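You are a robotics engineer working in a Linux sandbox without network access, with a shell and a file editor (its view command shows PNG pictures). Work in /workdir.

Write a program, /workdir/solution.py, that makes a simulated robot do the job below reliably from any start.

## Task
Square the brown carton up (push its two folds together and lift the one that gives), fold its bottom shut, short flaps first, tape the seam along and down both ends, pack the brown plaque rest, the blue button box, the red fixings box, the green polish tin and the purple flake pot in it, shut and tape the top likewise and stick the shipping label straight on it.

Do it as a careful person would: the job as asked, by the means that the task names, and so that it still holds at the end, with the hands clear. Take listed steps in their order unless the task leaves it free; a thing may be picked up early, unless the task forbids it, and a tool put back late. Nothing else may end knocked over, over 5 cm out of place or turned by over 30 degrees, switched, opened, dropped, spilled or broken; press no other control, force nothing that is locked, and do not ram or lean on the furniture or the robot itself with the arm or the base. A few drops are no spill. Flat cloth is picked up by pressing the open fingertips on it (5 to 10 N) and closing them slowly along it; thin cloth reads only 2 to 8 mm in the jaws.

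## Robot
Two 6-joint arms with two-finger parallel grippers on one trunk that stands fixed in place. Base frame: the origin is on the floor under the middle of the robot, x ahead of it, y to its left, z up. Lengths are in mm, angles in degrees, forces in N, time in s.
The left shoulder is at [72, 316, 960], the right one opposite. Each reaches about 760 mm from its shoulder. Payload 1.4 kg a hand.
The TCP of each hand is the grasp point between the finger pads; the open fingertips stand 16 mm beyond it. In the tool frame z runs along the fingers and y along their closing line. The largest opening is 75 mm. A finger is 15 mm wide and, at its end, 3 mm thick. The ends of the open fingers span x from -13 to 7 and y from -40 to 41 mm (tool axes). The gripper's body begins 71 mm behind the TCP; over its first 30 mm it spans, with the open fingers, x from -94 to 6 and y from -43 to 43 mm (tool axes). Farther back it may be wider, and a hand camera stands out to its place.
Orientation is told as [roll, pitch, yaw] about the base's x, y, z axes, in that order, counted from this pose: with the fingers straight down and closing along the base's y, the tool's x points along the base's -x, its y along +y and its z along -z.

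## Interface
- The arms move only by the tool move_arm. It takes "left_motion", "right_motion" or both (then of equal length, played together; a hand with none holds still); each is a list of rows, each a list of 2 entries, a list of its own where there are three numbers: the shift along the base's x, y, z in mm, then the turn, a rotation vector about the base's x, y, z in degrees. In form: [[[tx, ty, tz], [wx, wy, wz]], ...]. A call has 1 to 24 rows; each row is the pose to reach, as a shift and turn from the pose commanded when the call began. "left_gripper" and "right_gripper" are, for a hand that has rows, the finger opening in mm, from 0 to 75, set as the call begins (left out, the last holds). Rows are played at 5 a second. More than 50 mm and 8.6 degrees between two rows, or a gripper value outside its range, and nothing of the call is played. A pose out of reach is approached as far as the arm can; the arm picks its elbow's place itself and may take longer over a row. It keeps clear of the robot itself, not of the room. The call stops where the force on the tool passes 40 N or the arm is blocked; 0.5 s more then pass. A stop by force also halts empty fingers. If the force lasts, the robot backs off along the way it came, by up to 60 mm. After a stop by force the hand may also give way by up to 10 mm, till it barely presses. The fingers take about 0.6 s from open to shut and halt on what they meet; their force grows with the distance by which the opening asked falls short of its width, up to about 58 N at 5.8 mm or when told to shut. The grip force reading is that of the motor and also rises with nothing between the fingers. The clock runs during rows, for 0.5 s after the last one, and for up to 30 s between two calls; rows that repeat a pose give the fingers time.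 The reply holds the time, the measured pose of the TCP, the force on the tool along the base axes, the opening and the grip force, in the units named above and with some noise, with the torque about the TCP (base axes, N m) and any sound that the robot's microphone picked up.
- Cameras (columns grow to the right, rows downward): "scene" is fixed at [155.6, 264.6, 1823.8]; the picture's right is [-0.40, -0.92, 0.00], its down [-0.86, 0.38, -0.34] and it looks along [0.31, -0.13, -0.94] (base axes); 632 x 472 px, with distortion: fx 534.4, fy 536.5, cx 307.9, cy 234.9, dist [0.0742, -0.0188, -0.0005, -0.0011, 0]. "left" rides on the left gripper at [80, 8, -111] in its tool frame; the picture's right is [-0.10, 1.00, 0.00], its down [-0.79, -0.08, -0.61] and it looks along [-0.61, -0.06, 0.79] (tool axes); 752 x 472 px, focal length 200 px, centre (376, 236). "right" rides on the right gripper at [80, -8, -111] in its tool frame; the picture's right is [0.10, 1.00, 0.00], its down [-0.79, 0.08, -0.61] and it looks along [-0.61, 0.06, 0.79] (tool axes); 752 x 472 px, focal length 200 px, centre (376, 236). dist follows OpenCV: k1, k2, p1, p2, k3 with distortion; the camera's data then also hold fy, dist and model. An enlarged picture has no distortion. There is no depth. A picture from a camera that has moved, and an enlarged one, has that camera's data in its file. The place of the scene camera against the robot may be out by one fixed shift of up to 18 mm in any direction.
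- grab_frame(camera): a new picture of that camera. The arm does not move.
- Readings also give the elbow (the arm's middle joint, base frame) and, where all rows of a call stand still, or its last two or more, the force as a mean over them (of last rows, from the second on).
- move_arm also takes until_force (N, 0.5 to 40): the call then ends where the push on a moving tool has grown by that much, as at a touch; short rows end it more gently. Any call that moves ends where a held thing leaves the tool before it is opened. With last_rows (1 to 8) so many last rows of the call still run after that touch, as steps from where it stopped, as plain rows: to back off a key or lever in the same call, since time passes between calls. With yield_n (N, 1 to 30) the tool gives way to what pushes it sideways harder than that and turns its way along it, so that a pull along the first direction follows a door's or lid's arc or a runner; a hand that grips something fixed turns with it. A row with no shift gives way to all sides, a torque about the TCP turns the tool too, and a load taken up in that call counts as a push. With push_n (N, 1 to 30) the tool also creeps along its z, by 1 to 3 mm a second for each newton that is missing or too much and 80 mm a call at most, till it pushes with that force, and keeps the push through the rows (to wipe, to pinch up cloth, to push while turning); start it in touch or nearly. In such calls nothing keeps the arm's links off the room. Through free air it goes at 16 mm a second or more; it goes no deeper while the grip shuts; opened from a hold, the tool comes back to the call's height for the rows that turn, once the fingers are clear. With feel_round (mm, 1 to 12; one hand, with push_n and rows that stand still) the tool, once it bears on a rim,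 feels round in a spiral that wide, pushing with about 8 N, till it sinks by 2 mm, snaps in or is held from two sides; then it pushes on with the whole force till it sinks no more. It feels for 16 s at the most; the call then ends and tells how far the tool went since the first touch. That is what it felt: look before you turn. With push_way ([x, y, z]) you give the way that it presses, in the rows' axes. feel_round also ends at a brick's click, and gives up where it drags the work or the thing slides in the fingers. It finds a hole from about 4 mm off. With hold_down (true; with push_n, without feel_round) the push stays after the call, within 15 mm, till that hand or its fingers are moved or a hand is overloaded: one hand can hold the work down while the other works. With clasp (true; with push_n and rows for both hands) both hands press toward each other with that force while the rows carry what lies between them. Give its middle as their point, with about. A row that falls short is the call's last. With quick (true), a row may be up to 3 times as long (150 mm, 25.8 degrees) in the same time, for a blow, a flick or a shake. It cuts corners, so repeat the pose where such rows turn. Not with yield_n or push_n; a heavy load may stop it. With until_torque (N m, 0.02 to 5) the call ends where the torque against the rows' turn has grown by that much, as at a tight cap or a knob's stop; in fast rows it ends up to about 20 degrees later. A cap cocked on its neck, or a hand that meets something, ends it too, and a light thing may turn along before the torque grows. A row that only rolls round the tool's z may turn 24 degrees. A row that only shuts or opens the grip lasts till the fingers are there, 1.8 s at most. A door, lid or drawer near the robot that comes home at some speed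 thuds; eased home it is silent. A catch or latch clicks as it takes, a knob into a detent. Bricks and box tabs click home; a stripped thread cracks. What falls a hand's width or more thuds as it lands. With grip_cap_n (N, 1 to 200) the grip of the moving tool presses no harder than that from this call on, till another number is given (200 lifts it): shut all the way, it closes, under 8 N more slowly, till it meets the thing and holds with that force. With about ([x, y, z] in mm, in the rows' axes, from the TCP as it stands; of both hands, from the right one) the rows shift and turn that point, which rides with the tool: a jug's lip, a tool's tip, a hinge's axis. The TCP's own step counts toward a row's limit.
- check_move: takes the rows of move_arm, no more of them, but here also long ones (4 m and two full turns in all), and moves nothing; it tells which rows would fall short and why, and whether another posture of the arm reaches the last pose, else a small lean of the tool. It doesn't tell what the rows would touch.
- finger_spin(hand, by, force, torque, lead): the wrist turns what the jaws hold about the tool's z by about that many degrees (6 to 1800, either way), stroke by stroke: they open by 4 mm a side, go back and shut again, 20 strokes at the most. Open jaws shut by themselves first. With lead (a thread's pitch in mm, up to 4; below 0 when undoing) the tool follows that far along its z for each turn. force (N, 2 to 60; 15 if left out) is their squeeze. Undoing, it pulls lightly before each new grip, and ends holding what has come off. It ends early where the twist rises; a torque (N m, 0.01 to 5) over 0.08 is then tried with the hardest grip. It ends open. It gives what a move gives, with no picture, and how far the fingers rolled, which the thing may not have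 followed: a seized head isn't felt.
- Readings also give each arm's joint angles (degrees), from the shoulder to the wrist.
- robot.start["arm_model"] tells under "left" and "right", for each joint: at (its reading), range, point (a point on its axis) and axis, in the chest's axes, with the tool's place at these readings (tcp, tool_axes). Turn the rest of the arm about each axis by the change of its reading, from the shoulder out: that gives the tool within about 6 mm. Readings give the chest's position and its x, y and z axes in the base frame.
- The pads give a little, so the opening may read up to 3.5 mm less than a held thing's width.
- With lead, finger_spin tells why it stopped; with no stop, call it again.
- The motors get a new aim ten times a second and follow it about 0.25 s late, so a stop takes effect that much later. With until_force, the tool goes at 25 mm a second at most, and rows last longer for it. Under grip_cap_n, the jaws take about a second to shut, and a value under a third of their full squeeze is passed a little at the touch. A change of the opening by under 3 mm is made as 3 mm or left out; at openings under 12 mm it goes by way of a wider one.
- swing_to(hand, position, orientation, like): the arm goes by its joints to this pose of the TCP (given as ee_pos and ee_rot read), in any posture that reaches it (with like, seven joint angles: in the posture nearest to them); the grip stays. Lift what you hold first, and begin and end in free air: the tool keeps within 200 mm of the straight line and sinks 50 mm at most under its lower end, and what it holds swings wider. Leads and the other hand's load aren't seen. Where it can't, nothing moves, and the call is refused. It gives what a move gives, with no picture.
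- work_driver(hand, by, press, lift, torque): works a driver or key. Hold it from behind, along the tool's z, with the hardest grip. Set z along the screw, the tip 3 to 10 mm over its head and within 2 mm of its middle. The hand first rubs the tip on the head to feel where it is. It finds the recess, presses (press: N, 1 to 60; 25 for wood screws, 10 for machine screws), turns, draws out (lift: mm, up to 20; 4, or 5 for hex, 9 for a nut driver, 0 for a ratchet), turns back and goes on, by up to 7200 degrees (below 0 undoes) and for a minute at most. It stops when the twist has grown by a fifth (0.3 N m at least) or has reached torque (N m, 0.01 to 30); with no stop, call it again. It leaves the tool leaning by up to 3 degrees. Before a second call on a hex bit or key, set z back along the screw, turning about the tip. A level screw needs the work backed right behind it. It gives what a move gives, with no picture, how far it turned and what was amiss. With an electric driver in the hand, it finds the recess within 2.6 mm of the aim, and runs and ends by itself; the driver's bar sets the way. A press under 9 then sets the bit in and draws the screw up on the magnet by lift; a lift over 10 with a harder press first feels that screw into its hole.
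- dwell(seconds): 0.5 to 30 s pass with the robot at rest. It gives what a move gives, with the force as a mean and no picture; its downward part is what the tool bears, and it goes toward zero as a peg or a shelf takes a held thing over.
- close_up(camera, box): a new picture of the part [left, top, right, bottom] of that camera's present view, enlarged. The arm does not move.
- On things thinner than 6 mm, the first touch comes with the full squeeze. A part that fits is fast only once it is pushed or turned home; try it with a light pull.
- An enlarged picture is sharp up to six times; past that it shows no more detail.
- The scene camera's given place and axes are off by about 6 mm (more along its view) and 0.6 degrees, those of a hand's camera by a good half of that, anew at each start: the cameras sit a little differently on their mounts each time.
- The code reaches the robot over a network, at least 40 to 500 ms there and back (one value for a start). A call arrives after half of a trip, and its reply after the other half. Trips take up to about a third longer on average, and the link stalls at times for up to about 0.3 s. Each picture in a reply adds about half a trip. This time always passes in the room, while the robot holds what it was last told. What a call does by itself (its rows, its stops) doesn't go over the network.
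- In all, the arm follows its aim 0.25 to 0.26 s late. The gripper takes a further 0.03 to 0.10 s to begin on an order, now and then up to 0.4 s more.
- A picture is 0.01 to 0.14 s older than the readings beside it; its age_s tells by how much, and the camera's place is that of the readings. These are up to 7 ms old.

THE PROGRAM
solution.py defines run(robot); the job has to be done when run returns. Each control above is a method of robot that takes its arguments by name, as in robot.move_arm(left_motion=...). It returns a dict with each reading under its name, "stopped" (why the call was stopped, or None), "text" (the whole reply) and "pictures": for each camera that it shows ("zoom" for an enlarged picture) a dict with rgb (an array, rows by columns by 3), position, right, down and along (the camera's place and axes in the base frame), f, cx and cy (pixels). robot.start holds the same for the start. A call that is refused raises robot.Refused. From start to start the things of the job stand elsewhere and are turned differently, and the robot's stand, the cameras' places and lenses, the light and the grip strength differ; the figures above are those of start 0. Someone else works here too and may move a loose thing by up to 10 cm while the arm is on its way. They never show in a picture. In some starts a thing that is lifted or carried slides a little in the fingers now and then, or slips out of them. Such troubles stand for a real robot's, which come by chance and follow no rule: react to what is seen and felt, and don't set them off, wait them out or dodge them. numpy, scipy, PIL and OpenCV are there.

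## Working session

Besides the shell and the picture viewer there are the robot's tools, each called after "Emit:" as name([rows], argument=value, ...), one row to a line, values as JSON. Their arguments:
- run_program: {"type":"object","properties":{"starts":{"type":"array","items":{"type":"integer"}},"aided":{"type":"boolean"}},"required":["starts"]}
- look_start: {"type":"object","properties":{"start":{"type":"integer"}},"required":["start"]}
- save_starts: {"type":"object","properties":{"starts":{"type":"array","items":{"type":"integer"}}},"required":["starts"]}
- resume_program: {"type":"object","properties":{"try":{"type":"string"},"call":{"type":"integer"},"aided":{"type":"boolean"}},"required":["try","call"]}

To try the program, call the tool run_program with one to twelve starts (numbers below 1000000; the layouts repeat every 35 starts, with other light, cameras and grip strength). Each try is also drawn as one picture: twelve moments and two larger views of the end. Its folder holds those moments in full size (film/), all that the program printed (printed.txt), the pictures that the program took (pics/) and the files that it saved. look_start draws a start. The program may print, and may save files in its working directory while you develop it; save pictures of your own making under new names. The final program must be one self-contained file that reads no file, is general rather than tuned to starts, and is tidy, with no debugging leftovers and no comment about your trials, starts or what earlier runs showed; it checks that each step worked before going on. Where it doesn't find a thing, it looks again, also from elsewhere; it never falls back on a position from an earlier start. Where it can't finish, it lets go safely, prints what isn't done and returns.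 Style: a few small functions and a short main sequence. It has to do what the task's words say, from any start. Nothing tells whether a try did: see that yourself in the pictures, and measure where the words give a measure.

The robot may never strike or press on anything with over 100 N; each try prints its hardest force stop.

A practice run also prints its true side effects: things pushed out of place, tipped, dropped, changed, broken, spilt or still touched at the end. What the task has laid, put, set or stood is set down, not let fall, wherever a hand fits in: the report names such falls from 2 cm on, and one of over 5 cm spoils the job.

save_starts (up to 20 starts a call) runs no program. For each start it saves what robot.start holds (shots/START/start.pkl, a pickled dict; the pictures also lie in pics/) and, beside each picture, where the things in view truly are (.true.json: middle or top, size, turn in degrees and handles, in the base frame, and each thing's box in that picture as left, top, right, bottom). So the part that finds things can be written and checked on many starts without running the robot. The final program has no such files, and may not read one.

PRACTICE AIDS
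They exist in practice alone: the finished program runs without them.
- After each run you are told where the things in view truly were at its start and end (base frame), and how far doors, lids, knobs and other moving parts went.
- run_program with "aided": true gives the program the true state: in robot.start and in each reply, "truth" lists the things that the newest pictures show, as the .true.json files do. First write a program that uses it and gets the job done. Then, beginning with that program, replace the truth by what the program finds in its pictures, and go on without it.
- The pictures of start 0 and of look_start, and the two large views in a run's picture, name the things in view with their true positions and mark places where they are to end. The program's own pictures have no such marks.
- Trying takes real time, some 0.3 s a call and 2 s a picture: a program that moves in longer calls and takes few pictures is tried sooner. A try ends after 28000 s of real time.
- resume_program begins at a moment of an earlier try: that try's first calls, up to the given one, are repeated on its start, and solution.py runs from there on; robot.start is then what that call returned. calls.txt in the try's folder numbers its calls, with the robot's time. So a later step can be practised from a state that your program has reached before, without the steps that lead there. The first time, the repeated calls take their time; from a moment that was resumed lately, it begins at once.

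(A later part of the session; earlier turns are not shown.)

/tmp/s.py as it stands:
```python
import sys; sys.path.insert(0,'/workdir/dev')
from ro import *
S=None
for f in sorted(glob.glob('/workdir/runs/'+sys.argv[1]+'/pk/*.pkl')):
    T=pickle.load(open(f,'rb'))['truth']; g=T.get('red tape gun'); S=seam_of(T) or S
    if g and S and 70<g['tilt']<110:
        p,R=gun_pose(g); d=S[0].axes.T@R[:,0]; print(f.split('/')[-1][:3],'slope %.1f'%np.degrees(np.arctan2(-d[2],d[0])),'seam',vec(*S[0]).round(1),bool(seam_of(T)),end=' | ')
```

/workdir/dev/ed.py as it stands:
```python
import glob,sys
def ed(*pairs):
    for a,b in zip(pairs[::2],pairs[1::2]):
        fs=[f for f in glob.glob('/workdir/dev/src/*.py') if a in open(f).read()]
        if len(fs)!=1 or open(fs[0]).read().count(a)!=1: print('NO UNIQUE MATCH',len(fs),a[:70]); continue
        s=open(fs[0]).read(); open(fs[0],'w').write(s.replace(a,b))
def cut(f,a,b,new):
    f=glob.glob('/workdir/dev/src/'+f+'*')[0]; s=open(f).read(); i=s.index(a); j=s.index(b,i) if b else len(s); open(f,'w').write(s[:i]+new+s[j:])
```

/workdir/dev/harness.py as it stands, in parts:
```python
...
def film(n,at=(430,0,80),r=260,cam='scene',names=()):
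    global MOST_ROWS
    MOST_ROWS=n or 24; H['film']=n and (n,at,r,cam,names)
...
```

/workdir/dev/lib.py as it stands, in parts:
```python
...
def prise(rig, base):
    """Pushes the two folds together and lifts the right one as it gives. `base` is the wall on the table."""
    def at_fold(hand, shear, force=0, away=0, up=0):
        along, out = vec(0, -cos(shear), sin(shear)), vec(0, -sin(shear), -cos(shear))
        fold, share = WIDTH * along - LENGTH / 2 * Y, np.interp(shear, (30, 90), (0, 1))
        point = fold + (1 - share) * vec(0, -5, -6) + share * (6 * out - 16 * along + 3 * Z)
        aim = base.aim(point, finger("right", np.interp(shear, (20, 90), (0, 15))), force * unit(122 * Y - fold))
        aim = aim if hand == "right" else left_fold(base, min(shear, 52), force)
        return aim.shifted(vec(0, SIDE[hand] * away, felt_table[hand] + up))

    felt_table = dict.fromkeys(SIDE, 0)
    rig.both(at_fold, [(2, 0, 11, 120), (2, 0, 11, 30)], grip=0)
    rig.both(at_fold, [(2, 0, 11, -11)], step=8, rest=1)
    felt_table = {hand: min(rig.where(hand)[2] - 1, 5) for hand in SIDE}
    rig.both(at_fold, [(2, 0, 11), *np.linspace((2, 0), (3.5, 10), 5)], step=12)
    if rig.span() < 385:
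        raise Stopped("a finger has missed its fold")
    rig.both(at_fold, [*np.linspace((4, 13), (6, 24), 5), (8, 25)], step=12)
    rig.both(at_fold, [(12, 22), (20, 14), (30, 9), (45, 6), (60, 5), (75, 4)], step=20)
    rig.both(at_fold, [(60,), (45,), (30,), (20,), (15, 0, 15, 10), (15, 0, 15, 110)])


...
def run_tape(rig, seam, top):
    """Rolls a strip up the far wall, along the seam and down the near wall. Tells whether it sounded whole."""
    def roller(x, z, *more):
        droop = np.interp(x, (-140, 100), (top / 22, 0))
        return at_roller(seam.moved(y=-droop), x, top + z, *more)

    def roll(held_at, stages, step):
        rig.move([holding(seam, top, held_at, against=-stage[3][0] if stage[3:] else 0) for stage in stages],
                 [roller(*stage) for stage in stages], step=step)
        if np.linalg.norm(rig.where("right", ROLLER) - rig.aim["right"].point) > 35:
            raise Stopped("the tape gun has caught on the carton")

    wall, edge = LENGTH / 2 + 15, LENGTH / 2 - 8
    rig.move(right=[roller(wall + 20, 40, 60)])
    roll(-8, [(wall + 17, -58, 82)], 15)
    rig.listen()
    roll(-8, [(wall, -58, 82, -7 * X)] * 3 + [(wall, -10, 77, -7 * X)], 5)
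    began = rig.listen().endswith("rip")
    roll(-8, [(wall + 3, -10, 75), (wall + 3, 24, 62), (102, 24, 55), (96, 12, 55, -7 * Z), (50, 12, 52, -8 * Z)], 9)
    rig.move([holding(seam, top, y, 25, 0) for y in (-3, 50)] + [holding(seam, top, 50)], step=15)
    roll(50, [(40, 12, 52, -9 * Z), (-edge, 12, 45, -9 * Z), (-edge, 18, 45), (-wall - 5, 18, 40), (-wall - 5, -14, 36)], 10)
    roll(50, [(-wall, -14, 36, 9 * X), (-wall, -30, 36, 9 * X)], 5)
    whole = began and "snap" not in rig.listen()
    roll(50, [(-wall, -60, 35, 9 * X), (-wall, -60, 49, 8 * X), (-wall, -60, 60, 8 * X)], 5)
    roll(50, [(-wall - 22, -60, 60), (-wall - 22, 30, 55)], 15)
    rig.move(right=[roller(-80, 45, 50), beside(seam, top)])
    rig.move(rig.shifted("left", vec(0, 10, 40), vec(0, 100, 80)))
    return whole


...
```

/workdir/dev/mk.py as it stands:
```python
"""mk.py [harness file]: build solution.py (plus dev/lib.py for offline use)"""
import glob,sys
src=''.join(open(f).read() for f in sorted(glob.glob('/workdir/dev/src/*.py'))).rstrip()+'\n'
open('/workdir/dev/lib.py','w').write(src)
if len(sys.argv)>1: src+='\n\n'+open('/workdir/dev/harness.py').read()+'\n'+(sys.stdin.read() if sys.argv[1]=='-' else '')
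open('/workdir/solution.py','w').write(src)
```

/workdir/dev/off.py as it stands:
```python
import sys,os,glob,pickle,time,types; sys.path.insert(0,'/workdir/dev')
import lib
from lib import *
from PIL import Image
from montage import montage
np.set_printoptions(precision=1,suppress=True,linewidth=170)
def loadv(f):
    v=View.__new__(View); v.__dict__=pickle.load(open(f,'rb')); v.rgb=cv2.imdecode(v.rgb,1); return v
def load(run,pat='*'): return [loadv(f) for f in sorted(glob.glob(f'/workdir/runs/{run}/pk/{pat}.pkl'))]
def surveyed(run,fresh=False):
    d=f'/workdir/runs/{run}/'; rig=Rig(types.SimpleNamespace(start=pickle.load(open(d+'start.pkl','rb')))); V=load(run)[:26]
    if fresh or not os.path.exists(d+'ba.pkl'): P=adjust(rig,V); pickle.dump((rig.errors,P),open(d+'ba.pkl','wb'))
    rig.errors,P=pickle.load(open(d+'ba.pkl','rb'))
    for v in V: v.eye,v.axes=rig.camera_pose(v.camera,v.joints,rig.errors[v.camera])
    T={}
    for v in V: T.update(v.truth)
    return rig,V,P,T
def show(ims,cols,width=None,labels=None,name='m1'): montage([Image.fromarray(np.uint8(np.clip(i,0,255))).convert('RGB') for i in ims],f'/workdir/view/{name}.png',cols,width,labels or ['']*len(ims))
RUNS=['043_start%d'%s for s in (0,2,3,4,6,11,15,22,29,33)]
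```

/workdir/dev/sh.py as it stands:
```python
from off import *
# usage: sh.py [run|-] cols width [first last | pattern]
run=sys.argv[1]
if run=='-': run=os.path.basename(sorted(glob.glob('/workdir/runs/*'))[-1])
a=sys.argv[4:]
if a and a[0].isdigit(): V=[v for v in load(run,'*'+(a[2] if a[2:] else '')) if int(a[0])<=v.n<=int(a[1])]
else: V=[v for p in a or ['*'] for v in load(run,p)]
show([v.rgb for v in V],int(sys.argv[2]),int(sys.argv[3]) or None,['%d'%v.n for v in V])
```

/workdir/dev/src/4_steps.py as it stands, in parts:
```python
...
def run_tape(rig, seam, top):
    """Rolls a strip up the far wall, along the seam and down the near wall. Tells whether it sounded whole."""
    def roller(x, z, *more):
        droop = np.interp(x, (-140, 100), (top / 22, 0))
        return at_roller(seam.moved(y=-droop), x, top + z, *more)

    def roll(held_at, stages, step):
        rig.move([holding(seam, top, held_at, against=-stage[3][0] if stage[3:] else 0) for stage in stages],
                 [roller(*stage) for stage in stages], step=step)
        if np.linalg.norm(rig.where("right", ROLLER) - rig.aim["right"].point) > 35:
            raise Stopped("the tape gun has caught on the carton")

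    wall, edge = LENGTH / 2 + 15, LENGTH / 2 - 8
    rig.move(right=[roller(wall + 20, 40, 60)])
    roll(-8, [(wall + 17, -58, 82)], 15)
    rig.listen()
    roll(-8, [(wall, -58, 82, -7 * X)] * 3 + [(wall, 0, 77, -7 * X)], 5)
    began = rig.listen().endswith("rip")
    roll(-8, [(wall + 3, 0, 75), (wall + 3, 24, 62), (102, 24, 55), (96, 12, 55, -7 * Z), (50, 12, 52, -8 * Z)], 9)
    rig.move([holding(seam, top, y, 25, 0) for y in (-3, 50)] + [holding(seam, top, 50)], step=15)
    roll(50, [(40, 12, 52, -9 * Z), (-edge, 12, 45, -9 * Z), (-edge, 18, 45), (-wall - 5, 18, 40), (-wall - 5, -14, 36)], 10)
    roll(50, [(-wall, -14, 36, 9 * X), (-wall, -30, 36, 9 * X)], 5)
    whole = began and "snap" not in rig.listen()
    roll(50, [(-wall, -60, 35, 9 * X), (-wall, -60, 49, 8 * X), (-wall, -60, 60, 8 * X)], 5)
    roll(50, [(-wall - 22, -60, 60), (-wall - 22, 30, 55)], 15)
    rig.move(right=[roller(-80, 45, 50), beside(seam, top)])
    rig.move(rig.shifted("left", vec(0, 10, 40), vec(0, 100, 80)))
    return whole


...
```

```bash
cd /workdir; ./G 078_start10 143 200 200 | grep -v GUN | sed 's/main:[0-9]* l .* r / r /; s/ w[0-9]*//g'; cd dev; python ro.py 078 all; python /tmp/s.py 078_start10 | sed 's/seam[^|]*//g'; python sh.py 078_start10 2 520 $(grep snap ../runs/078_start10/log.txt | tail -4 | awk '{print $2"*"}')
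```

```text
 . 143 t325  r [596 -10 139] e[-1 -5 7] F[0 0 -2]
 q [9.6 54.9 44.1 39.8 18.6 113.4] [-0. 0.5 -0.9 -2.3 -3. -0.7]
 . 144 t327  r [582 -5 129] e[2 2 -3] F[8 1 -4]
 q [10.1 54.8 46.2 39.8 17.8 113.9] [0.3 0.5 -2.1 7.6 -5.6 2.1]
 snap 146 true [463 -46 876] yaw -175 tilt 90 bb90 fb89 lb90 rb90 rw87
 snap 147 true [463 -46 876] yaw -175 tilt 90 bb90 fb89 lb90 rb90 rw87
 . 148 t330  r [582 -7 143] e[2 0 -5] F[5 1 -7]
 q [10.2 54.1 44. 42.9 18.6 113.2] [0.3 -0.7 0. 5. -6.3 2.8]
 NOTE 150 ['heard: rip']
 . 150 t332  r [582 -6 157] e[1 1 -7] F[4 0 -6]
 q [10.4 52.6 43.9 43.6 18.7 112.6] [0.1 -1. 0.1 4.7 -6.3 3.4]
 NOTE 152 ['heard: rip']
 . 152 t334  r [581 -5 180] e[1 1 0] F[8 0 -2]
 q [10.4 50.8 42.6 45.1 18.6 112.6] [0.2 -1. 1.4 3.5 -6.1 3.4]
 snap 154 true [463 -45 876] yaw -175 tilt 90 bb90 fb89 lb90 rb90 rw87
 snap 155 true [463 -45 876] yaw -175 tilt 90 bb90 fb89 lb90 rb90 rw87
 . 156 t336  r [585 -9 194] e[2 -2 -1] F[1 0 -5]
 q [10.1 49.2 42.6 45.8 18.8 111.1] [-0.1 -1.4 0.6 -1.6 -2.6 -1.7]
 . 158 t338  r [580 -11 203] e[-3 -5 -2] F[6 1 -3]
 q [10.2 43.9 50.3 43.6 18.9 107.1] [0.1 -0.7 -0.5 -2.4 -2.3 -1.2]
 . 160 t339  r [578 -12 213] e[-5 -6 -1] F[7 0 -2]
 q [10.2 40.4 54.9 40.7 18.9 106.4] [0.2 -1. 0.7 -4.1 -1.9 -0.9]
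 . 162 t341  r [539 -13 211] e[-8 -2 -3] F[5 -1 -4]
 q [11.3 23.5 85.5 20.1 19.6 106.5] [-0.1 -0.5 -0.8 -3.2 -1.3 -1.3]
 NOTE 164 ['heard: rip']
 . 164 t342  r [544 -8 201] e[2 4 -1] F[1 -2 7]
 q [11.3 23.5 90. 13.6 18.2 104.9] [0. 0.4 0.5 3.9 2.5 2.3]
== 165 t342 real 315 end
078_start10 145:141,-3,-65 h-3 r0 | 146:141,-3,-65 h-3 r0 | 147:141,-4,-65 h-3 r0 | 149:138,-6,-53 h-2 r0 | 151:138,-3,-38 h-4 r0 | 153:138,-4,-15 h-3 r0 | 154:138,-4,-15 h-3 r0 | 155:138,-4,-15 h-3 r0 | 157:139,-5,-2 h-3 r0 | 159:136,-7,7 h-1 r0 | 161:130,-6,17 h-2 r0 | 163:95,-1,18 h0 r0 | 165:101,3,14 h0 r-1
140 slope 51.0 | 141 slope 50.5 | 145 slope 74.8 | 146 slope 74.8 | 147 slope 74.8 | 149 slope 74.8 | 151 slope 73.2 | 153 slope 71.6 | 154 slope 71.6 | 155 slope 71.6 | 157 slope 70.0 | 159 slope 65.6 | 161 slope 64.2 | 163 slope 56.4 | 165 slope 52.1 | 
```

View /workdir/view/m1.png

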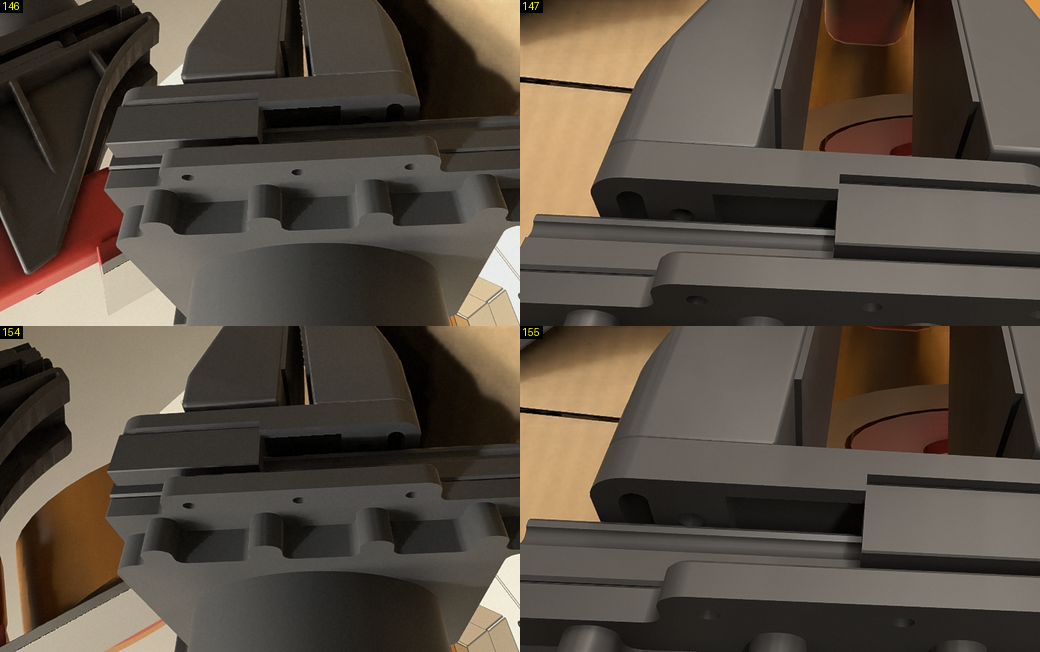

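```bash
cd /workdir; python - <<'E'
import glob,re
out=[]
for d in sorted(glob.glob('runs/07[2357]_*')):
    L=[l for l in open(d+'/log.txt') if ' prise:' in l]
    m=re.findall(r'\[(.*?)\]',L[1]); out.append('%s/%s F%s/%s'%(m[0].split()[2],m[3].split()[2],m[2].split()[2],m[5].split()[2]))
print(' | '.join(out))
E
cd dev; python - <<'E'
from ed import *
ed('[(wall, -10, 77, -7 * X)]','[(wall, 0, 77, -7 * X)]','(wall + 3, -10, 75)','(wall + 3, 0, 75)')
E
```

```text
-1/-1 F19/21 | 0/-2 F29/29 | -1/-2 F16/19 | -1/-2 F18/25 | 0/-1 F16/18 | -1/-1 F18/22 | -2/-2 F19/20 | -1/-2 F13/18 | 0/-2 F14/20 | -2/-3 F13/12 | 0/-1 F13/18 | 1/-1 F14/19 | -3/-2 F15/23 | -1/-1 F18/25 | -1/-1 F14/21 | 1/-1 F19/19 | -1/-3 F15/16 | -2/-2 F13/16 | 0/-3 F14/12 | -1/-1 F16/20 | -1/-3 F16/16 | -2/-2 F15/17 | 0/-2 F20/26 | 0/1 F14/24 | -3/-3 F9/15 | 0/-2 F24/28 | -1/-3 F15/18 | -2/-3 F18/22 | 0/0 F17/27 | -1/-2 F15/16 | 0/1 F14/24 | 2/2 F23/30 | 0/-2 F14/20 | -1/-3 F10/13 | 0/-2 F15/16 | 1/-1 F14/18 | -3/-3 F9/14 | 0/-1 F23/28 | -1/-3 F15/18 | -1/-3 F15/17
```

```bash
cd /workdir/dev; python - <<'E'
from ed import *
ed('[(2, 0, 11, -11)]','[(2, 0, 11, -8)]')
E
python mk.py - </dev/null; ls /workdir/runs/075_start9/film; python -c "
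from PIL import Image; print(Image.open('/workdir/runs/075_start9/film.png').size)"
```

```text
00_0s.png
01_37s.png
02_85s.png
03_131s.png
04_217s.png
05_278s.png
06_385s.png
07_484s.png
08_666s.png
09_921s.png
10_1025s.png
11_1160s.png
(1280, 1000)
```

View /workdir/runs/075_start9/film.png

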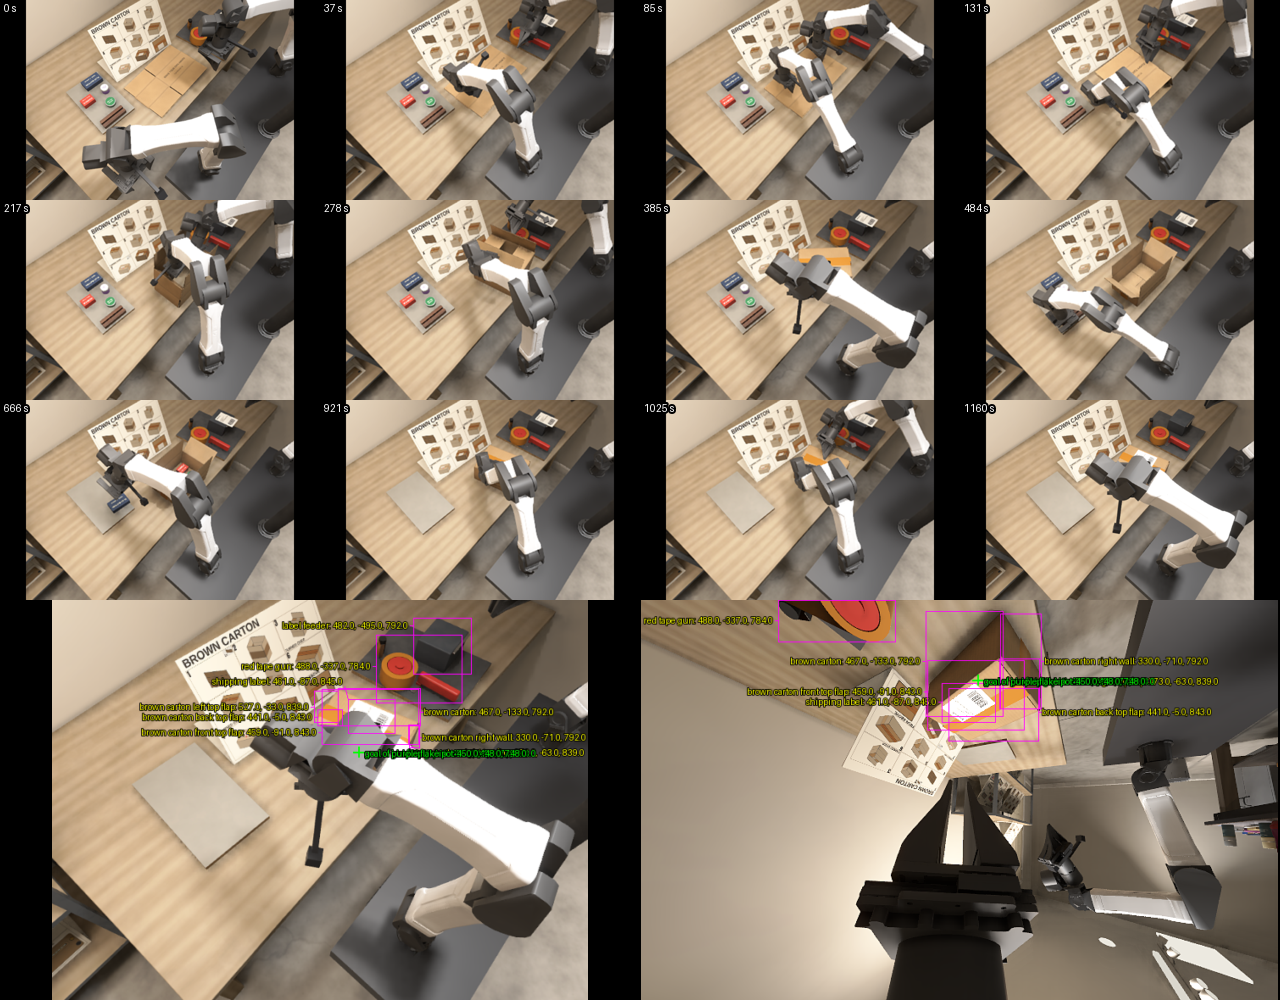

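```bash
cd /workdir; ls view | head -30
```

```text
m1.png
m2.png
```

Emit:
run_program(starts=[35,36,38,40,42,46,47,49,51,52,53,54])

```text
start 35: the program ran to its end; ended at 885 s after 423 calls; force stops 0; side effects: none; picture: runs/079_start35/film.png
truly, at the start (base frame, mm): brown carton middle [487.0, 133.0, 742.0], turned -90.0 degrees; brown plaque rest middle [453.0, 527.0, 767.0], turned 67.0 degrees; brown carton inside top [442.0, 133.0, 828.0], turned -90.0 degrees; blue button box middle [656.0, 390.0, 769.0], turned 67.0 degrees; red fixings box middle [612.0, 502.0, 770.0], turned 67.0 degrees; green polish tin middle [506.0, 460.0, 766.0], turned 67.0 degrees; purple flake pot middle [567.0, 407.0, 774.0], turned 67.0 degrees; shipping label middle [465.0, -407.0, 830.0], turned -88.0 degrees; brown carton back bottom flap middle [394.0, -37.0, 752.0], turned to 0.0 degrees (shut 90.0, open 0.0); brown carton front bottom flap middle [393.0, 133.0, 742.0], turned to 0.0 degrees (shut 90.0, open 0.0); brown carton back wall middle [488.0, -37.0, 752.0], turned to 178.0 degrees (shut 90.0, open 0.0); brown carton left bottom flap middle [396.0, 168.0, 749.0], turned to 0.0 degrees (shut 90.0, open 0.0); brown carton left wall middle [486.0, 168.0, 749.0], turned to 2.0 degrees (shut 90.0, open 0.0); brown carton back top flap middle [582.0, -36.0, 752.0], turned to 0.0 degrees (shut 90.0, open 0.0); red tape gun middle [502.0, -248.0, 784.0], turned 2.0 degrees; brown carton front top flap middle [580.0, 134.0, 742.0], turned to 0.0 degrees (shut 90.0, open 0.0)
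truly, at the end (base frame, mm): brown carton middle [460.0, -135.0, 792.0], turned -171.0 degrees; brown carton inside top [447.0, -49.0, 748.0], turned -171.0 degrees; blue button box middle [507.0, -13.0, 761.0], turned -170.0 degrees; shipping label middle [453.0, -91.0, 845.0], turned -81.0 degrees; brown carton right top flap middle [369.0, -61.0, 839.0], turned to 90.0 degrees (shut 90.0, open 0.0); brown carton front top flap middle [453.0, -92.0, 843.0], turned to 90.3 degrees (shut 90.0, open 0.0); brown carton right wall middle [326.0, -68.0, 792.0], turned to 89.8 degrees (shut 90.0, open 0.0); brown carton back top flap middle [439.0, -6.0, 843.0], turned to 90.2 degrees (shut 90.0, open 0.0); red tape gun middle [500.0, -249.0, 784.0], turned 0.0 degrees; brown carton left top flap middle [524.0, -37.0, 839.0], turned to 90.0 degrees (shut 90.0, open 0.0); label feeder middle [491.0, -406.0, 792.0], turned -88.0 degrees; packing board middle [507.0, -333.0, 747.0], turned -88.0 degrees; brown carton front bottom flap middle [453.0, -92.0, 742.0], turned to 90.0 degrees (shut 90.0, open 0.0); brown carton back wall middle [433.0, 37.0, 792.0], turned to 90.2 degrees (shut 90.0, open 0.0)
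truly, parts that move: brown carton back bottom flap turns from 90 (shut) to 0 (open) degrees: 0 at the start, -1.3 to 90.3 on the way, 90 at the end; brown carton front bottom flap turns from 90 (shut) to 0 (open) degrees: 0 at the start, -1.5 to 90.3 on the way, 90 at the end; brown carton back wall turns from 90 (shut) to 0 (open) degrees: 178 at the start, 45 to 178 on the way, 90.2 at the end; brown carton left bottom flap turns from 90 (shut) to 0 (open) degrees: 0 at the start, 0 to 145.1 on the way, 89.7 at the end; brown carton left wall turns from 90 (shut) to 0 (open) degrees: 2 at the start, 2 to 117.8 on the way, 89.8 at the end; brown carton back top flap turns from 90 (shut) to 0 (open) degrees: 0 at the start, -0.3 to 90.3 on the way, 90.2 at the end; brown carton front top flap turns from 90 (shut) to 0 (open) degrees: 0 at the start, -8.1 to 90.3 on the way, 90.3 at the end; brown carton left top flap turns from 90 (shut) to 0 (open) degrees: 0 at the start, -76.7 to 137.2 on the way, 90 at the end

start 36: the program ran to its end; ended at 787 s after 379 calls; force stops 0; side effects: none; picture: runs/079_start36/film.png
truly, at the start (base frame, mm): brown carton middle [513.0, -15.0, 742.0], turned -87.0 degrees; brown plaque rest middle [583.0, 495.0, 767.0], turned -20.0 degrees; brown carton inside top [468.0, -18.0, 828.0], turned -87.0 degrees; blue button box middle [457.0, 286.0, 769.0], turned -20.0 degrees; red fixings box middle [567.0, 336.0, 770.0], turned -20.0 degrees; green polish tin middle [519.0, 439.0, 766.0], turned -20.0 degrees; purple flake pot middle [469.0, 375.0, 774.0], turned -20.0 degrees; shipping label middle [461.0, -527.0, 830.0], turned -91.0 degrees; label feeder middle [487.0, -527.0, 792.0],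 turned -91.0 degrees; red tape gun middle [507.0, -370.0, 784.0], turned -1.0 degrees; packing board middle [507.0, -455.0, 747.0], turned -91.0 degrees; brown carton back bottom flap middle [429.0, -190.0, 752.0], turned to 0.0 degrees (shut 90.0, open 0.0); order board middle [528.0, 377.0, 747.0], turned -20.0 degrees; brown carton back wall middle [523.0, -185.0, 752.0], turned to 178.0 degrees (shut 90.0, open 0.0)
truly, at the end (base frame, mm): brown carton middle [486.0, -115.0, 792.0], turned -167.0 degrees; brown carton inside top [467.0, -30.0, 748.0], turned -167.0 degrees; blue button box middle [519.0, 9.0, 761.0], turned -170.0 degrees; red fixings box middle [401.0, -86.0, 762.0], turned -169.0 degrees; shipping label middle [476.0, -71.0, 845.0], turned -78.0 degrees; brown carton right top flap middle [390.0, -47.0, 839.0], turned to 90.0 degrees (shut 90.0, open 0.0); brown carton front top flap middle [476.0, -73.0, 843.0], turned to 90.3 degrees (shut 90.0, open 0.0); red tape gun middle [506.0, -371.0, 784.0], turned -3.0 degrees; brown carton right wall middle [348.0, -57.0, 792.0], turned to 89.8 degrees (shut 90.0, open 0.0); brown carton back top flap middle [457.0, 12.0, 843.0], turned to 90.2 degrees (shut 90.0, open 0.0); brown carton back wall middle [447.0, 54.0, 792.0], turned to 90.2 degrees (shut 90.0, open 0.0); order board middle [528.0, 377.0, 747.0], turned -20.0 degrees; label feeder middle [487.0, -527.0, 792.0], turned -91.0 degrees; brown carton left top flap middle [543.0, -13.0, 839.0], turned to 90.0 degrees (shut 90.0, open 0.0); packing board middle [507.0, -455.0, 747.0], turned -91.0 degrees
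truly, parts that move: brown carton back bottom flap turns from 90 (shut) to 0 (open) degrees: 0 at the start, 0 to 90.3 on the way, 90 at the end; brown carton back wall turns from 90 (shut) to 0 (open) degrees: 178 at the start, 45 to 178 on the way, 90.2 at the end; brown carton back top flap turns from 90 (shut) to 0 (open) degrees: 0 at the start, -1.3 to 90.3 on the way, 90.2 at the end; brown carton right bottom flap turns from 90 (shut) to 0 (open) degrees: -0 at the start, -0 to 146.7 on the way, 89.7 at the end; brown carton front bottom flap turns from 90 (shut) to 0 (open) degrees: 0 at the start, 0 to 90.3 on the way, 90 at the end; brown carton left bottom flap turns from 90 (shut) to 0 (open) degrees: 0 at the start, 0 to 144.9 on the way, 89.7 at the end; brown carton left wall turns from 90 (shut) to 0 (open) degrees: 2 at the start, 2 to 116.4 on the way, 89.8 at the end; brown carton left top flap turns from 90 (shut) to 0 (open) degrees: 0 at the start, -75.6 to 137.2 on the way, 90 at the end

start 38: the program ran to its end; ended at 888 s after 379 calls; force stops 0; side effects: none; picture: runs/079_start38/film.png
truly, at the start (base frame, mm): brown carton middle [380.0, 44.0, 742.0], turned -100.0 degrees; brown plaque rest middle [475.0, 249.0, 767.0], turned 179.0 degrees; brown carton inside top [337.0, 52.0, 828.0], turned -100.0 degrees; blue button box middle [526.0, 488.0, 769.0], turned 179.0 degrees; red fixings box middle [439.0, 405.0, 770.0], turned 179.0 degrees; green polish tin middle [517.0, 323.0, 766.0], turned 179.0 degrees; purple flake pot middle [544.0, 399.0, 774.0], turned 179.0 degrees; shipping label middle [311.0, -512.0, 830.0], turned -90.0 degrees; red tape gun middle [354.0, -354.0, 784.0], turned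 0.0 degrees; label feeder middle [337.0, -512.0, 792.0], turned -90.0 degrees; packing board middle [356.0, -439.0, 747.0], turned -90.0 degrees; brown carton right wall middle [344.0, -158.0, 745.0], turned to 2.0 degrees (shut 90.0, open 0.0); brown carton right bottom flap middle [256.0, -141.0, 745.0], turned to -0.0 degrees (shut 90.0, open 0.0); brown carton back wall middle [350.0, -123.0, 752.0], turned to 178.0 degrees (shut 90.0, open 0.0); brown carton back bottom flap middle [258.0, -106.0, 752.0], turned to 0.0 degrees (shut 90.0, open 0.0); brown carton back top flap middle [443.0, -139.0, 752.0], turned to 0.0 degrees (shut 90.0, open 0.0)
truly, at the end (base frame, mm): brown carton middle [480.0, -123.0, 792.0], turned -167.0 degrees; brown plaque rest middle [497.0, -70.0, 759.0], turned 15.0 degrees; brown carton inside top [459.0, -38.0, 748.0], turned -167.0 degrees; shipping label middle [466.0, -76.0, 845.0], turned -75.0 degrees; red tape gun middle [355.0, -357.0, 784.0], turned -4.0 degrees; brown carton right top flap middle [383.0, -57.0, 839.0], turned to 90.0 degrees (shut 90.0, open 0.0); brown carton front top flap middle [470.0, -81.0, 843.0], turned to 90.2 degrees (shut 90.0, open 0.0); label feeder middle [337.0, -512.0, 792.0], turned -90.0 degrees; brown carton back top flap middle [449.0, 4.0, 843.0], turned to 90.2 degrees (shut 90.0, open 0.0); brown carton right wall middle [341.0, -67.0, 792.0], turned to 89.9 degrees (shut 90.0, open 0.0); packing board middle [356.0, -439.0, 747.0], turned -90.0 degrees; brown carton back wall middle [439.0, 46.0, 792.0], turned to 90.1 degrees (shut 90.0, open 0.0); order board middle [489.0, 378.0, 747.0], turned 179.0 degrees; brown carton left top flap middle [536.0, -20.0, 839.0], turned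 to 90.0 degrees (shut 90.0, open 0.0)
truly, parts that move: brown carton right wall turns from 90 (shut) to 0 (open) degrees: 2 at the start, 2 to 135 on the way, 89.9 at the end; brown carton right bottom flap turns from 90 (shut) to 0 (open) degrees: -0 at the start, -0 to 141.7 on the way, 89.7 at the end; brown carton back wall turns from 90 (shut) to 0 (open) degrees: 178 at the start, 45 to 178 on the way, 90.1 at the end; brown carton back bottom flap turns from 90 (shut) to 0 (open) degrees: 0 at the start, 0 to 90.3 on the way, 90 at the end; brown carton back top flap turns from 90 (shut) to 0 (open) degrees: 0 at the start, -0.3 to 90.3 on the way, 90.2 at the end; brown carton left wall turns from 90 (shut) to 0 (open) degrees: 2 at the start, 2 to 119.3 on the way, 89.9 at the end; brown carton right top flap turns from 90 (shut) to 0 (open) degrees: -0 at the start, -71.8 to 135.2 on the way, 90 at the end; brown carton left bottom flap turns from 90 (shut) to 0 (open) degrees: 0 at the start, 0 to 145 on the way, 89.7 at the end

start 40: the program ran to its end; ended at 854 s after 380 calls; force stops 0; side effects: none; picture: runs/079_start40/film.png
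truly, at the start (base frame, mm): brown carton middle [356.0, 77.0, 742.0], turned -113.0 degrees; brown plaque rest middle [603.0, 349.0, 767.0], turned -101.0 degrees; brown carton inside top [315.0, 95.0, 828.0], turned -113.0 degrees; blue button box middle [376.0, 439.0, 769.0], turned -101.0 degrees; red fixings box middle [443.0, 339.0, 770.0], turned -101.0 degrees; green polish tin middle [537.0, 402.0, 766.0], turned -101.0 degrees; purple flake pot middle [466.0, 442.0, 774.0], turned -101.0 degrees; shipping label middle [301.0, -495.0, 830.0], turned -92.0 degrees; brown carton back wall middle [291.0, -79.0, 752.0], turned to 178.0 degrees (shut 90.0, open 0.0); brown carton back bottom flap middle [204.0, -43.0, 752.0], turned to 0.0 degrees (shut 90.0, open 0.0); brown carton back top flap middle [377.0, -115.0, 752.0], turned to 0.0 degrees (shut 90.0, open 0.0); brown carton front bottom flap middle [269.0, 114.0, 742.0], turned to 0.0 degrees (shut 90.0, open 0.0); brown carton left wall middle [370.0, 110.0, 749.0], turned to 2.0 degrees (shut 90.0, open 0.0); brown carton left bottom flap middle [287.0, 145.0, 749.0], turned to 0.0 degrees (shut 90.0, open 0.0); brown carton front top flap middle [443.0, 41.0, 742.0], turned to 0.0 degrees (shut 90.0, open 0.0); brown carton left top flap middle [453.0, 75.0, 749.0], turned to 0.0 degrees (shut 90.0, open 0.0)
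truly, at the end (base frame, mm): brown carton middle [466.0, -129.0, 792.0], turned -169.0 degrees; brown plaque rest middle [488.0, -74.0, 759.0], turned -169.0 degrees; brown carton inside top [449.0, -44.0, 748.0], turned -169.0 degrees; shipping label middle [453.0, -84.0, 845.0], turned -80.0 degrees; red tape gun middle [349.0, -340.0, 784.0], turned -5.0 degrees; brown carton right top flap middle [372.0, -59.0, 839.0], turned to 90.0 degrees (shut 90.0, open 0.0); brown carton front top flap middle [457.0, -87.0, 843.0], turned to 90.2 degrees (shut 90.0, open 0.0); brown carton right wall middle [329.0, -67.0, 792.0], turned to 89.8 degrees (shut 90.0, open 0.0); label feeder middle [327.0, -495.0, 792.0], turned -92.0 degrees; packing board middle [348.0, -424.0, 747.0], turned -92.0 degrees; brown carton back top flap middle [440.0, -1.0, 843.0], turned to 90.2 degrees (shut 90.0, open 0.0); brown carton back wall middle [432.0, 41.0, 792.0], turned to 90.2 degrees (shut 90.0, open 0.0); order board middle [477.0, 383.0, 747.0], turned -101.0 degrees; brown carton left top flap middle [526.0, -29.0, 839.0], turned to 90.0 degrees (shut 90.0, open 0.0); brown carton front bottom flap middle [457.0, -87.0, 742.0], turned to 90.0 degrees (shut 90.0, open 0.0)
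truly, parts that move: brown carton back wall turns from 90 (shut) to 0 (open) degrees: 178 at the start, 45 to 178 on the way, 90.2 at the end; brown carton back bottom flap turns from 90 (shut) to 0 (open) degrees: 0 at the start, 0 to 90.3 on the way, 90 at the end; brown carton back top flap turns from 90 (shut) to 0 (open) degrees: 0 at the start, -0.2 to 90.3 on the way, 90.2 at the end; brown carton front bottom flap turns from 90 (shut) to 0 (open) degrees: 0 at the start, 0 to 90.3 on the way, 90 at the end; brown carton left wall turns from 90 (shut) to 0 (open) degrees: 2 at the start, 2 to 118.4 on the way, 89.8 at the end; brown carton left bottom flap turns from 90 (shut) to 0 (open) degrees: 0 at the start, 0 to 143.6 on the way, 89.7 at the end; brown carton front top flap turns from 90 (shut) to 0 (open) degrees: 0 at the start, -2.3 to 90.3 on the way, 90.2 at the end; brown carton left top flap turns from 90 (shut) to 0 (open) degrees: 0 at the start, -72.2 to 137.2 on the way, 90 at the end

start 42: the program ran to its end; ended at 881 s after 406 calls; force stops 0; side effects: none; picture: runs/079_start42/film.png
truly, at the start (base frame, mm): brown carton middle [417.0, 97.0, 742.0], turned -86.0 degrees; brown plaque rest middle [416.0, 362.0, 767.0], turned 134.0 degrees; brown carton inside top [372.0, 94.0, 828.0], turned -86.0 degrees; blue button box middle [620.0, 497.0, 769.0], turned 134.0 degrees; red fixings box middle [499.0, 499.0, 770.0], turned 134.0 degrees; green polish tin middle [498.0, 386.0, 766.0], turned 134.0 degrees; purple flake pot middle [571.0, 422.0, 774.0], turned 134.0 degrees; shipping label middle [414.0, -420.0, 830.0], turned -84.0 degrees; label feeder middle [440.0, -417.0, 792.0], turned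 -84.0 degrees; packing board middle [451.0, -343.0, 747.0], turned -84.0 degrees; red tape gun middle [440.0, -258.0, 784.0], turned 6.0 degrees; brown carton right bottom flap middle [343.0, -114.0, 745.0], turned to -0.0 degrees (shut 90.0, open 0.0); brown carton back bottom flap middle [336.0, -80.0, 752.0], turned to 0.0 degrees (shut 90.0, open 0.0); brown carton right wall middle [432.0, -108.0, 745.0], turned to 2.0 degrees (shut 90.0, open 0.0); brown carton back wall middle [430.0, -72.0, 752.0], turned to 178.0 degrees (shut 90.0, open 0.0); order board middle [516.0, 446.0, 747.0], turned 134.0 degrees
truly, at the end (base frame, mm): brown carton middle [452.0, -134.0, 792.0], turned -170.0 degrees; brown carton inside top [437.0, -48.0, 748.0], turned -170.0 degrees; shipping label middle [442.0, -90.0, 845.0], turned -81.0 degrees; brown carton right top flap middle [359.0, -62.0, 839.0], turned to 90.0 degrees (shut 90.0, open 0.0); brown carton front top flap middle [444.0, -91.0, 843.0], turned to 90.2 degrees (shut 90.0, open 0.0); brown carton right wall middle [316.0, -69.0, 792.0], turned to 89.8 degrees (shut 90.0, open 0.0); red tape gun middle [441.0, -258.0, 784.0], turned 3.0 degrees; brown carton back top flap middle [429.0, -5.0, 843.0], turned to 90.2 degrees (shut 90.0, open 0.0); label feeder middle [440.0, -417.0, 792.0], turned -84.0 degrees; brown carton left top flap middle [514.0, -34.0, 839.0], turned to 90.0 degrees (shut 90.0, open 0.0); packing board middle [451.0, -343.0, 747.0], turned -84.0 degrees; brown carton front bottom flap middle [444.0, -91.0, 742.0], turned to 90.0 degrees (shut 90.0, open 0.0); order board middle [516.0, 446.0, 747.0], turned 134.0 degrees; brown carton back wall middle [421.0, 37.0, 792.0], turned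 to 90.2 degrees (shut 90.0, open 0.0)
truly, parts that move: brown carton right bottom flap turns from 90 (shut) to 0 (open) degrees: -0 at the start, -0 to 148 on the way, 89.7 at the end; brown carton back bottom flap turns from 90 (shut) to 0 (open) degrees: 0 at the start, 0 to 90.3 on the way, 90 at the end; brown carton right wall turns from 90 (shut) to 0 (open) degrees: 2 at the start, 2 to 135 on the way, 89.8 at the end; brown carton back wall turns from 90 (shut) to 0 (open) degrees: 178 at the start, 45 to 178 on the way, 90.2 at the end; brown carton left top flap turns from 90 (shut) to 0 (open) degrees: 0 at the start, -77.5 to 137.2 on the way, 90 at the end; brown carton left wall turns from 90 (shut) to 0 (open) degrees: 2 at the start, 2 to 135 on the way, 89.8 at the end; brown carton front top flap turns from 90 (shut) to 0 (open) degrees: 0 at the start, -7 to 90.3 on the way, 90.2 at the end; brown carton left bottom flap turns from 90 (shut) to 0 (open) degrees: 0 at the start, 0 to 143.7 on the way, 89.7 at the end

start 46: the program ran to its end; ended at 827 s after 399 calls; force stops 0; side effects: none; picture: runs/079_start46/film.png
truly, at the start (base frame, mm): brown carton middle [527.0, 63.0, 742.0], turned -93.0 degrees; brown plaque rest middle [567.0, 569.0, 767.0], turned 13.0 degrees; brown carton inside top [483.0, 66.0, 828.0], turned -93.0 degrees; blue button box middle [576.0, 325.0, 769.0], turned 13.0 degrees; red fixings box middle [640.0, 426.0, 770.0], turned 13.0 degrees; green polish tin middle [544.0, 487.0, 766.0], turned 13.0 degrees; purple flake pot middle [537.0, 406.0, 774.0], turned 13.0 degrees; shipping label middle [566.0, -459.0, 830.0], turned -87.0 degrees; brown carton back bottom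 flap middle [425.0, -101.0, 752.0], turned to 0.0 degrees (shut 90.0, open 0.0); brown carton front bottom flap middle [434.0, 68.0, 742.0], turned to 0.0 degrees (shut 90.0, open 0.0); brown carton right bottom flap middle [427.0, -137.0, 745.0], turned to -0.0 degrees (shut 90.0, open 0.0); brown carton left bottom flap middle [439.0, 103.0, 749.0], turned to 0.0 degrees (shut 90.0, open 0.0); brown carton back wall middle [518.0, -106.0, 752.0], turned to 178.0 degrees (shut 90.0, open 0.0); brown carton left wall middle [529.0, 98.0, 749.0], turned to 2.0 degrees (shut 90.0, open 0.0); brown carton back top flap middle [612.0, -111.0, 752.0], turned to 0.0 degrees (shut 90.0, open 0.0); brown carton front top flap middle [621.0, 58.0, 742.0], turned to 0.0 degrees (shut 90.0, open 0.0)
truly, at the end (base frame, mm): brown carton middle [485.0, -133.0, 792.0], turned -172.0 degrees; brown carton inside top [472.0, -47.0, 748.0], turned -172.0 degrees; blue button box middle [525.0, -12.0, 761.0], turned -173.0 degrees; red fixings box middle [403.0, -97.0, 762.0], turned -173.0 degrees; shipping label middle [481.0, -86.0, 845.0], turned -81.0 degrees; brown carton right top flap middle [394.0, -58.0, 839.0], turned to 90.0 degrees (shut 90.0, open 0.0); brown carton front top flap middle [478.0, -90.0, 843.0], turned to 90.3 degrees (shut 90.0, open 0.0); brown carton right wall middle [351.0, -65.0, 792.0], turned to 89.7 degrees (shut 90.0, open 0.0); brown carton back top flap middle [465.0, -4.0, 843.0], turned to 90.2 degrees (shut 90.0, open 0.0); brown carton back wall middle [459.0, 39.0, 792.0], turned to 90.3 degrees (shut 90.0, open 0.0); brown carton left top flap middle [549.0, -35.0, 839.0], turned to 90.0 degrees (shut 90.0, open 0.0)
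truly, parts that move: brown carton back bottom flap turns from 90 (shut) to 0 (open) degrees: 0 at the start, 0 to 90.3 on the way, 90 at the end; brown carton front bottom flap turns from 90 (shut) to 0 (open) degrees: 0 at the start, 0 to 90.3 on the way, 90 at the end; brown carton right bottom flap turns from 90 (shut) to 0 (open) degrees: -0 at the start, -0 to 145.3 on the way, 89.7 at the end; brown carton left bottom flap turns from 90 (shut) to 0 (open) degrees: 0 at the start, 0 to 144.6 on the way, 89.7 at the end; brown carton back wall turns from 90 (shut) to 0 (open) degrees: 178 at the start, 45 to 178 on the way, 90.3 at the end; brown carton left wall turns from 90 (shut) to 0 (open) degrees: 2 at the start, 2 to 119.6 on the way, 89.7 at the end; brown carton back top flap turns from 90 (shut) to 0 (open) degrees: 0 at the start, -0.6 to 90.3 on the way, 90.2 at the end; brown carton front top flap turns from 90 (shut) to 0 (open) degrees: 0 at the start, -5.7 to 90.3 on the way, 90.3 at the end

start 47: the program ran to its end; ended at 860 s after 404 calls; force stops 0; side effects: none; picture: runs/079_start47/film.png
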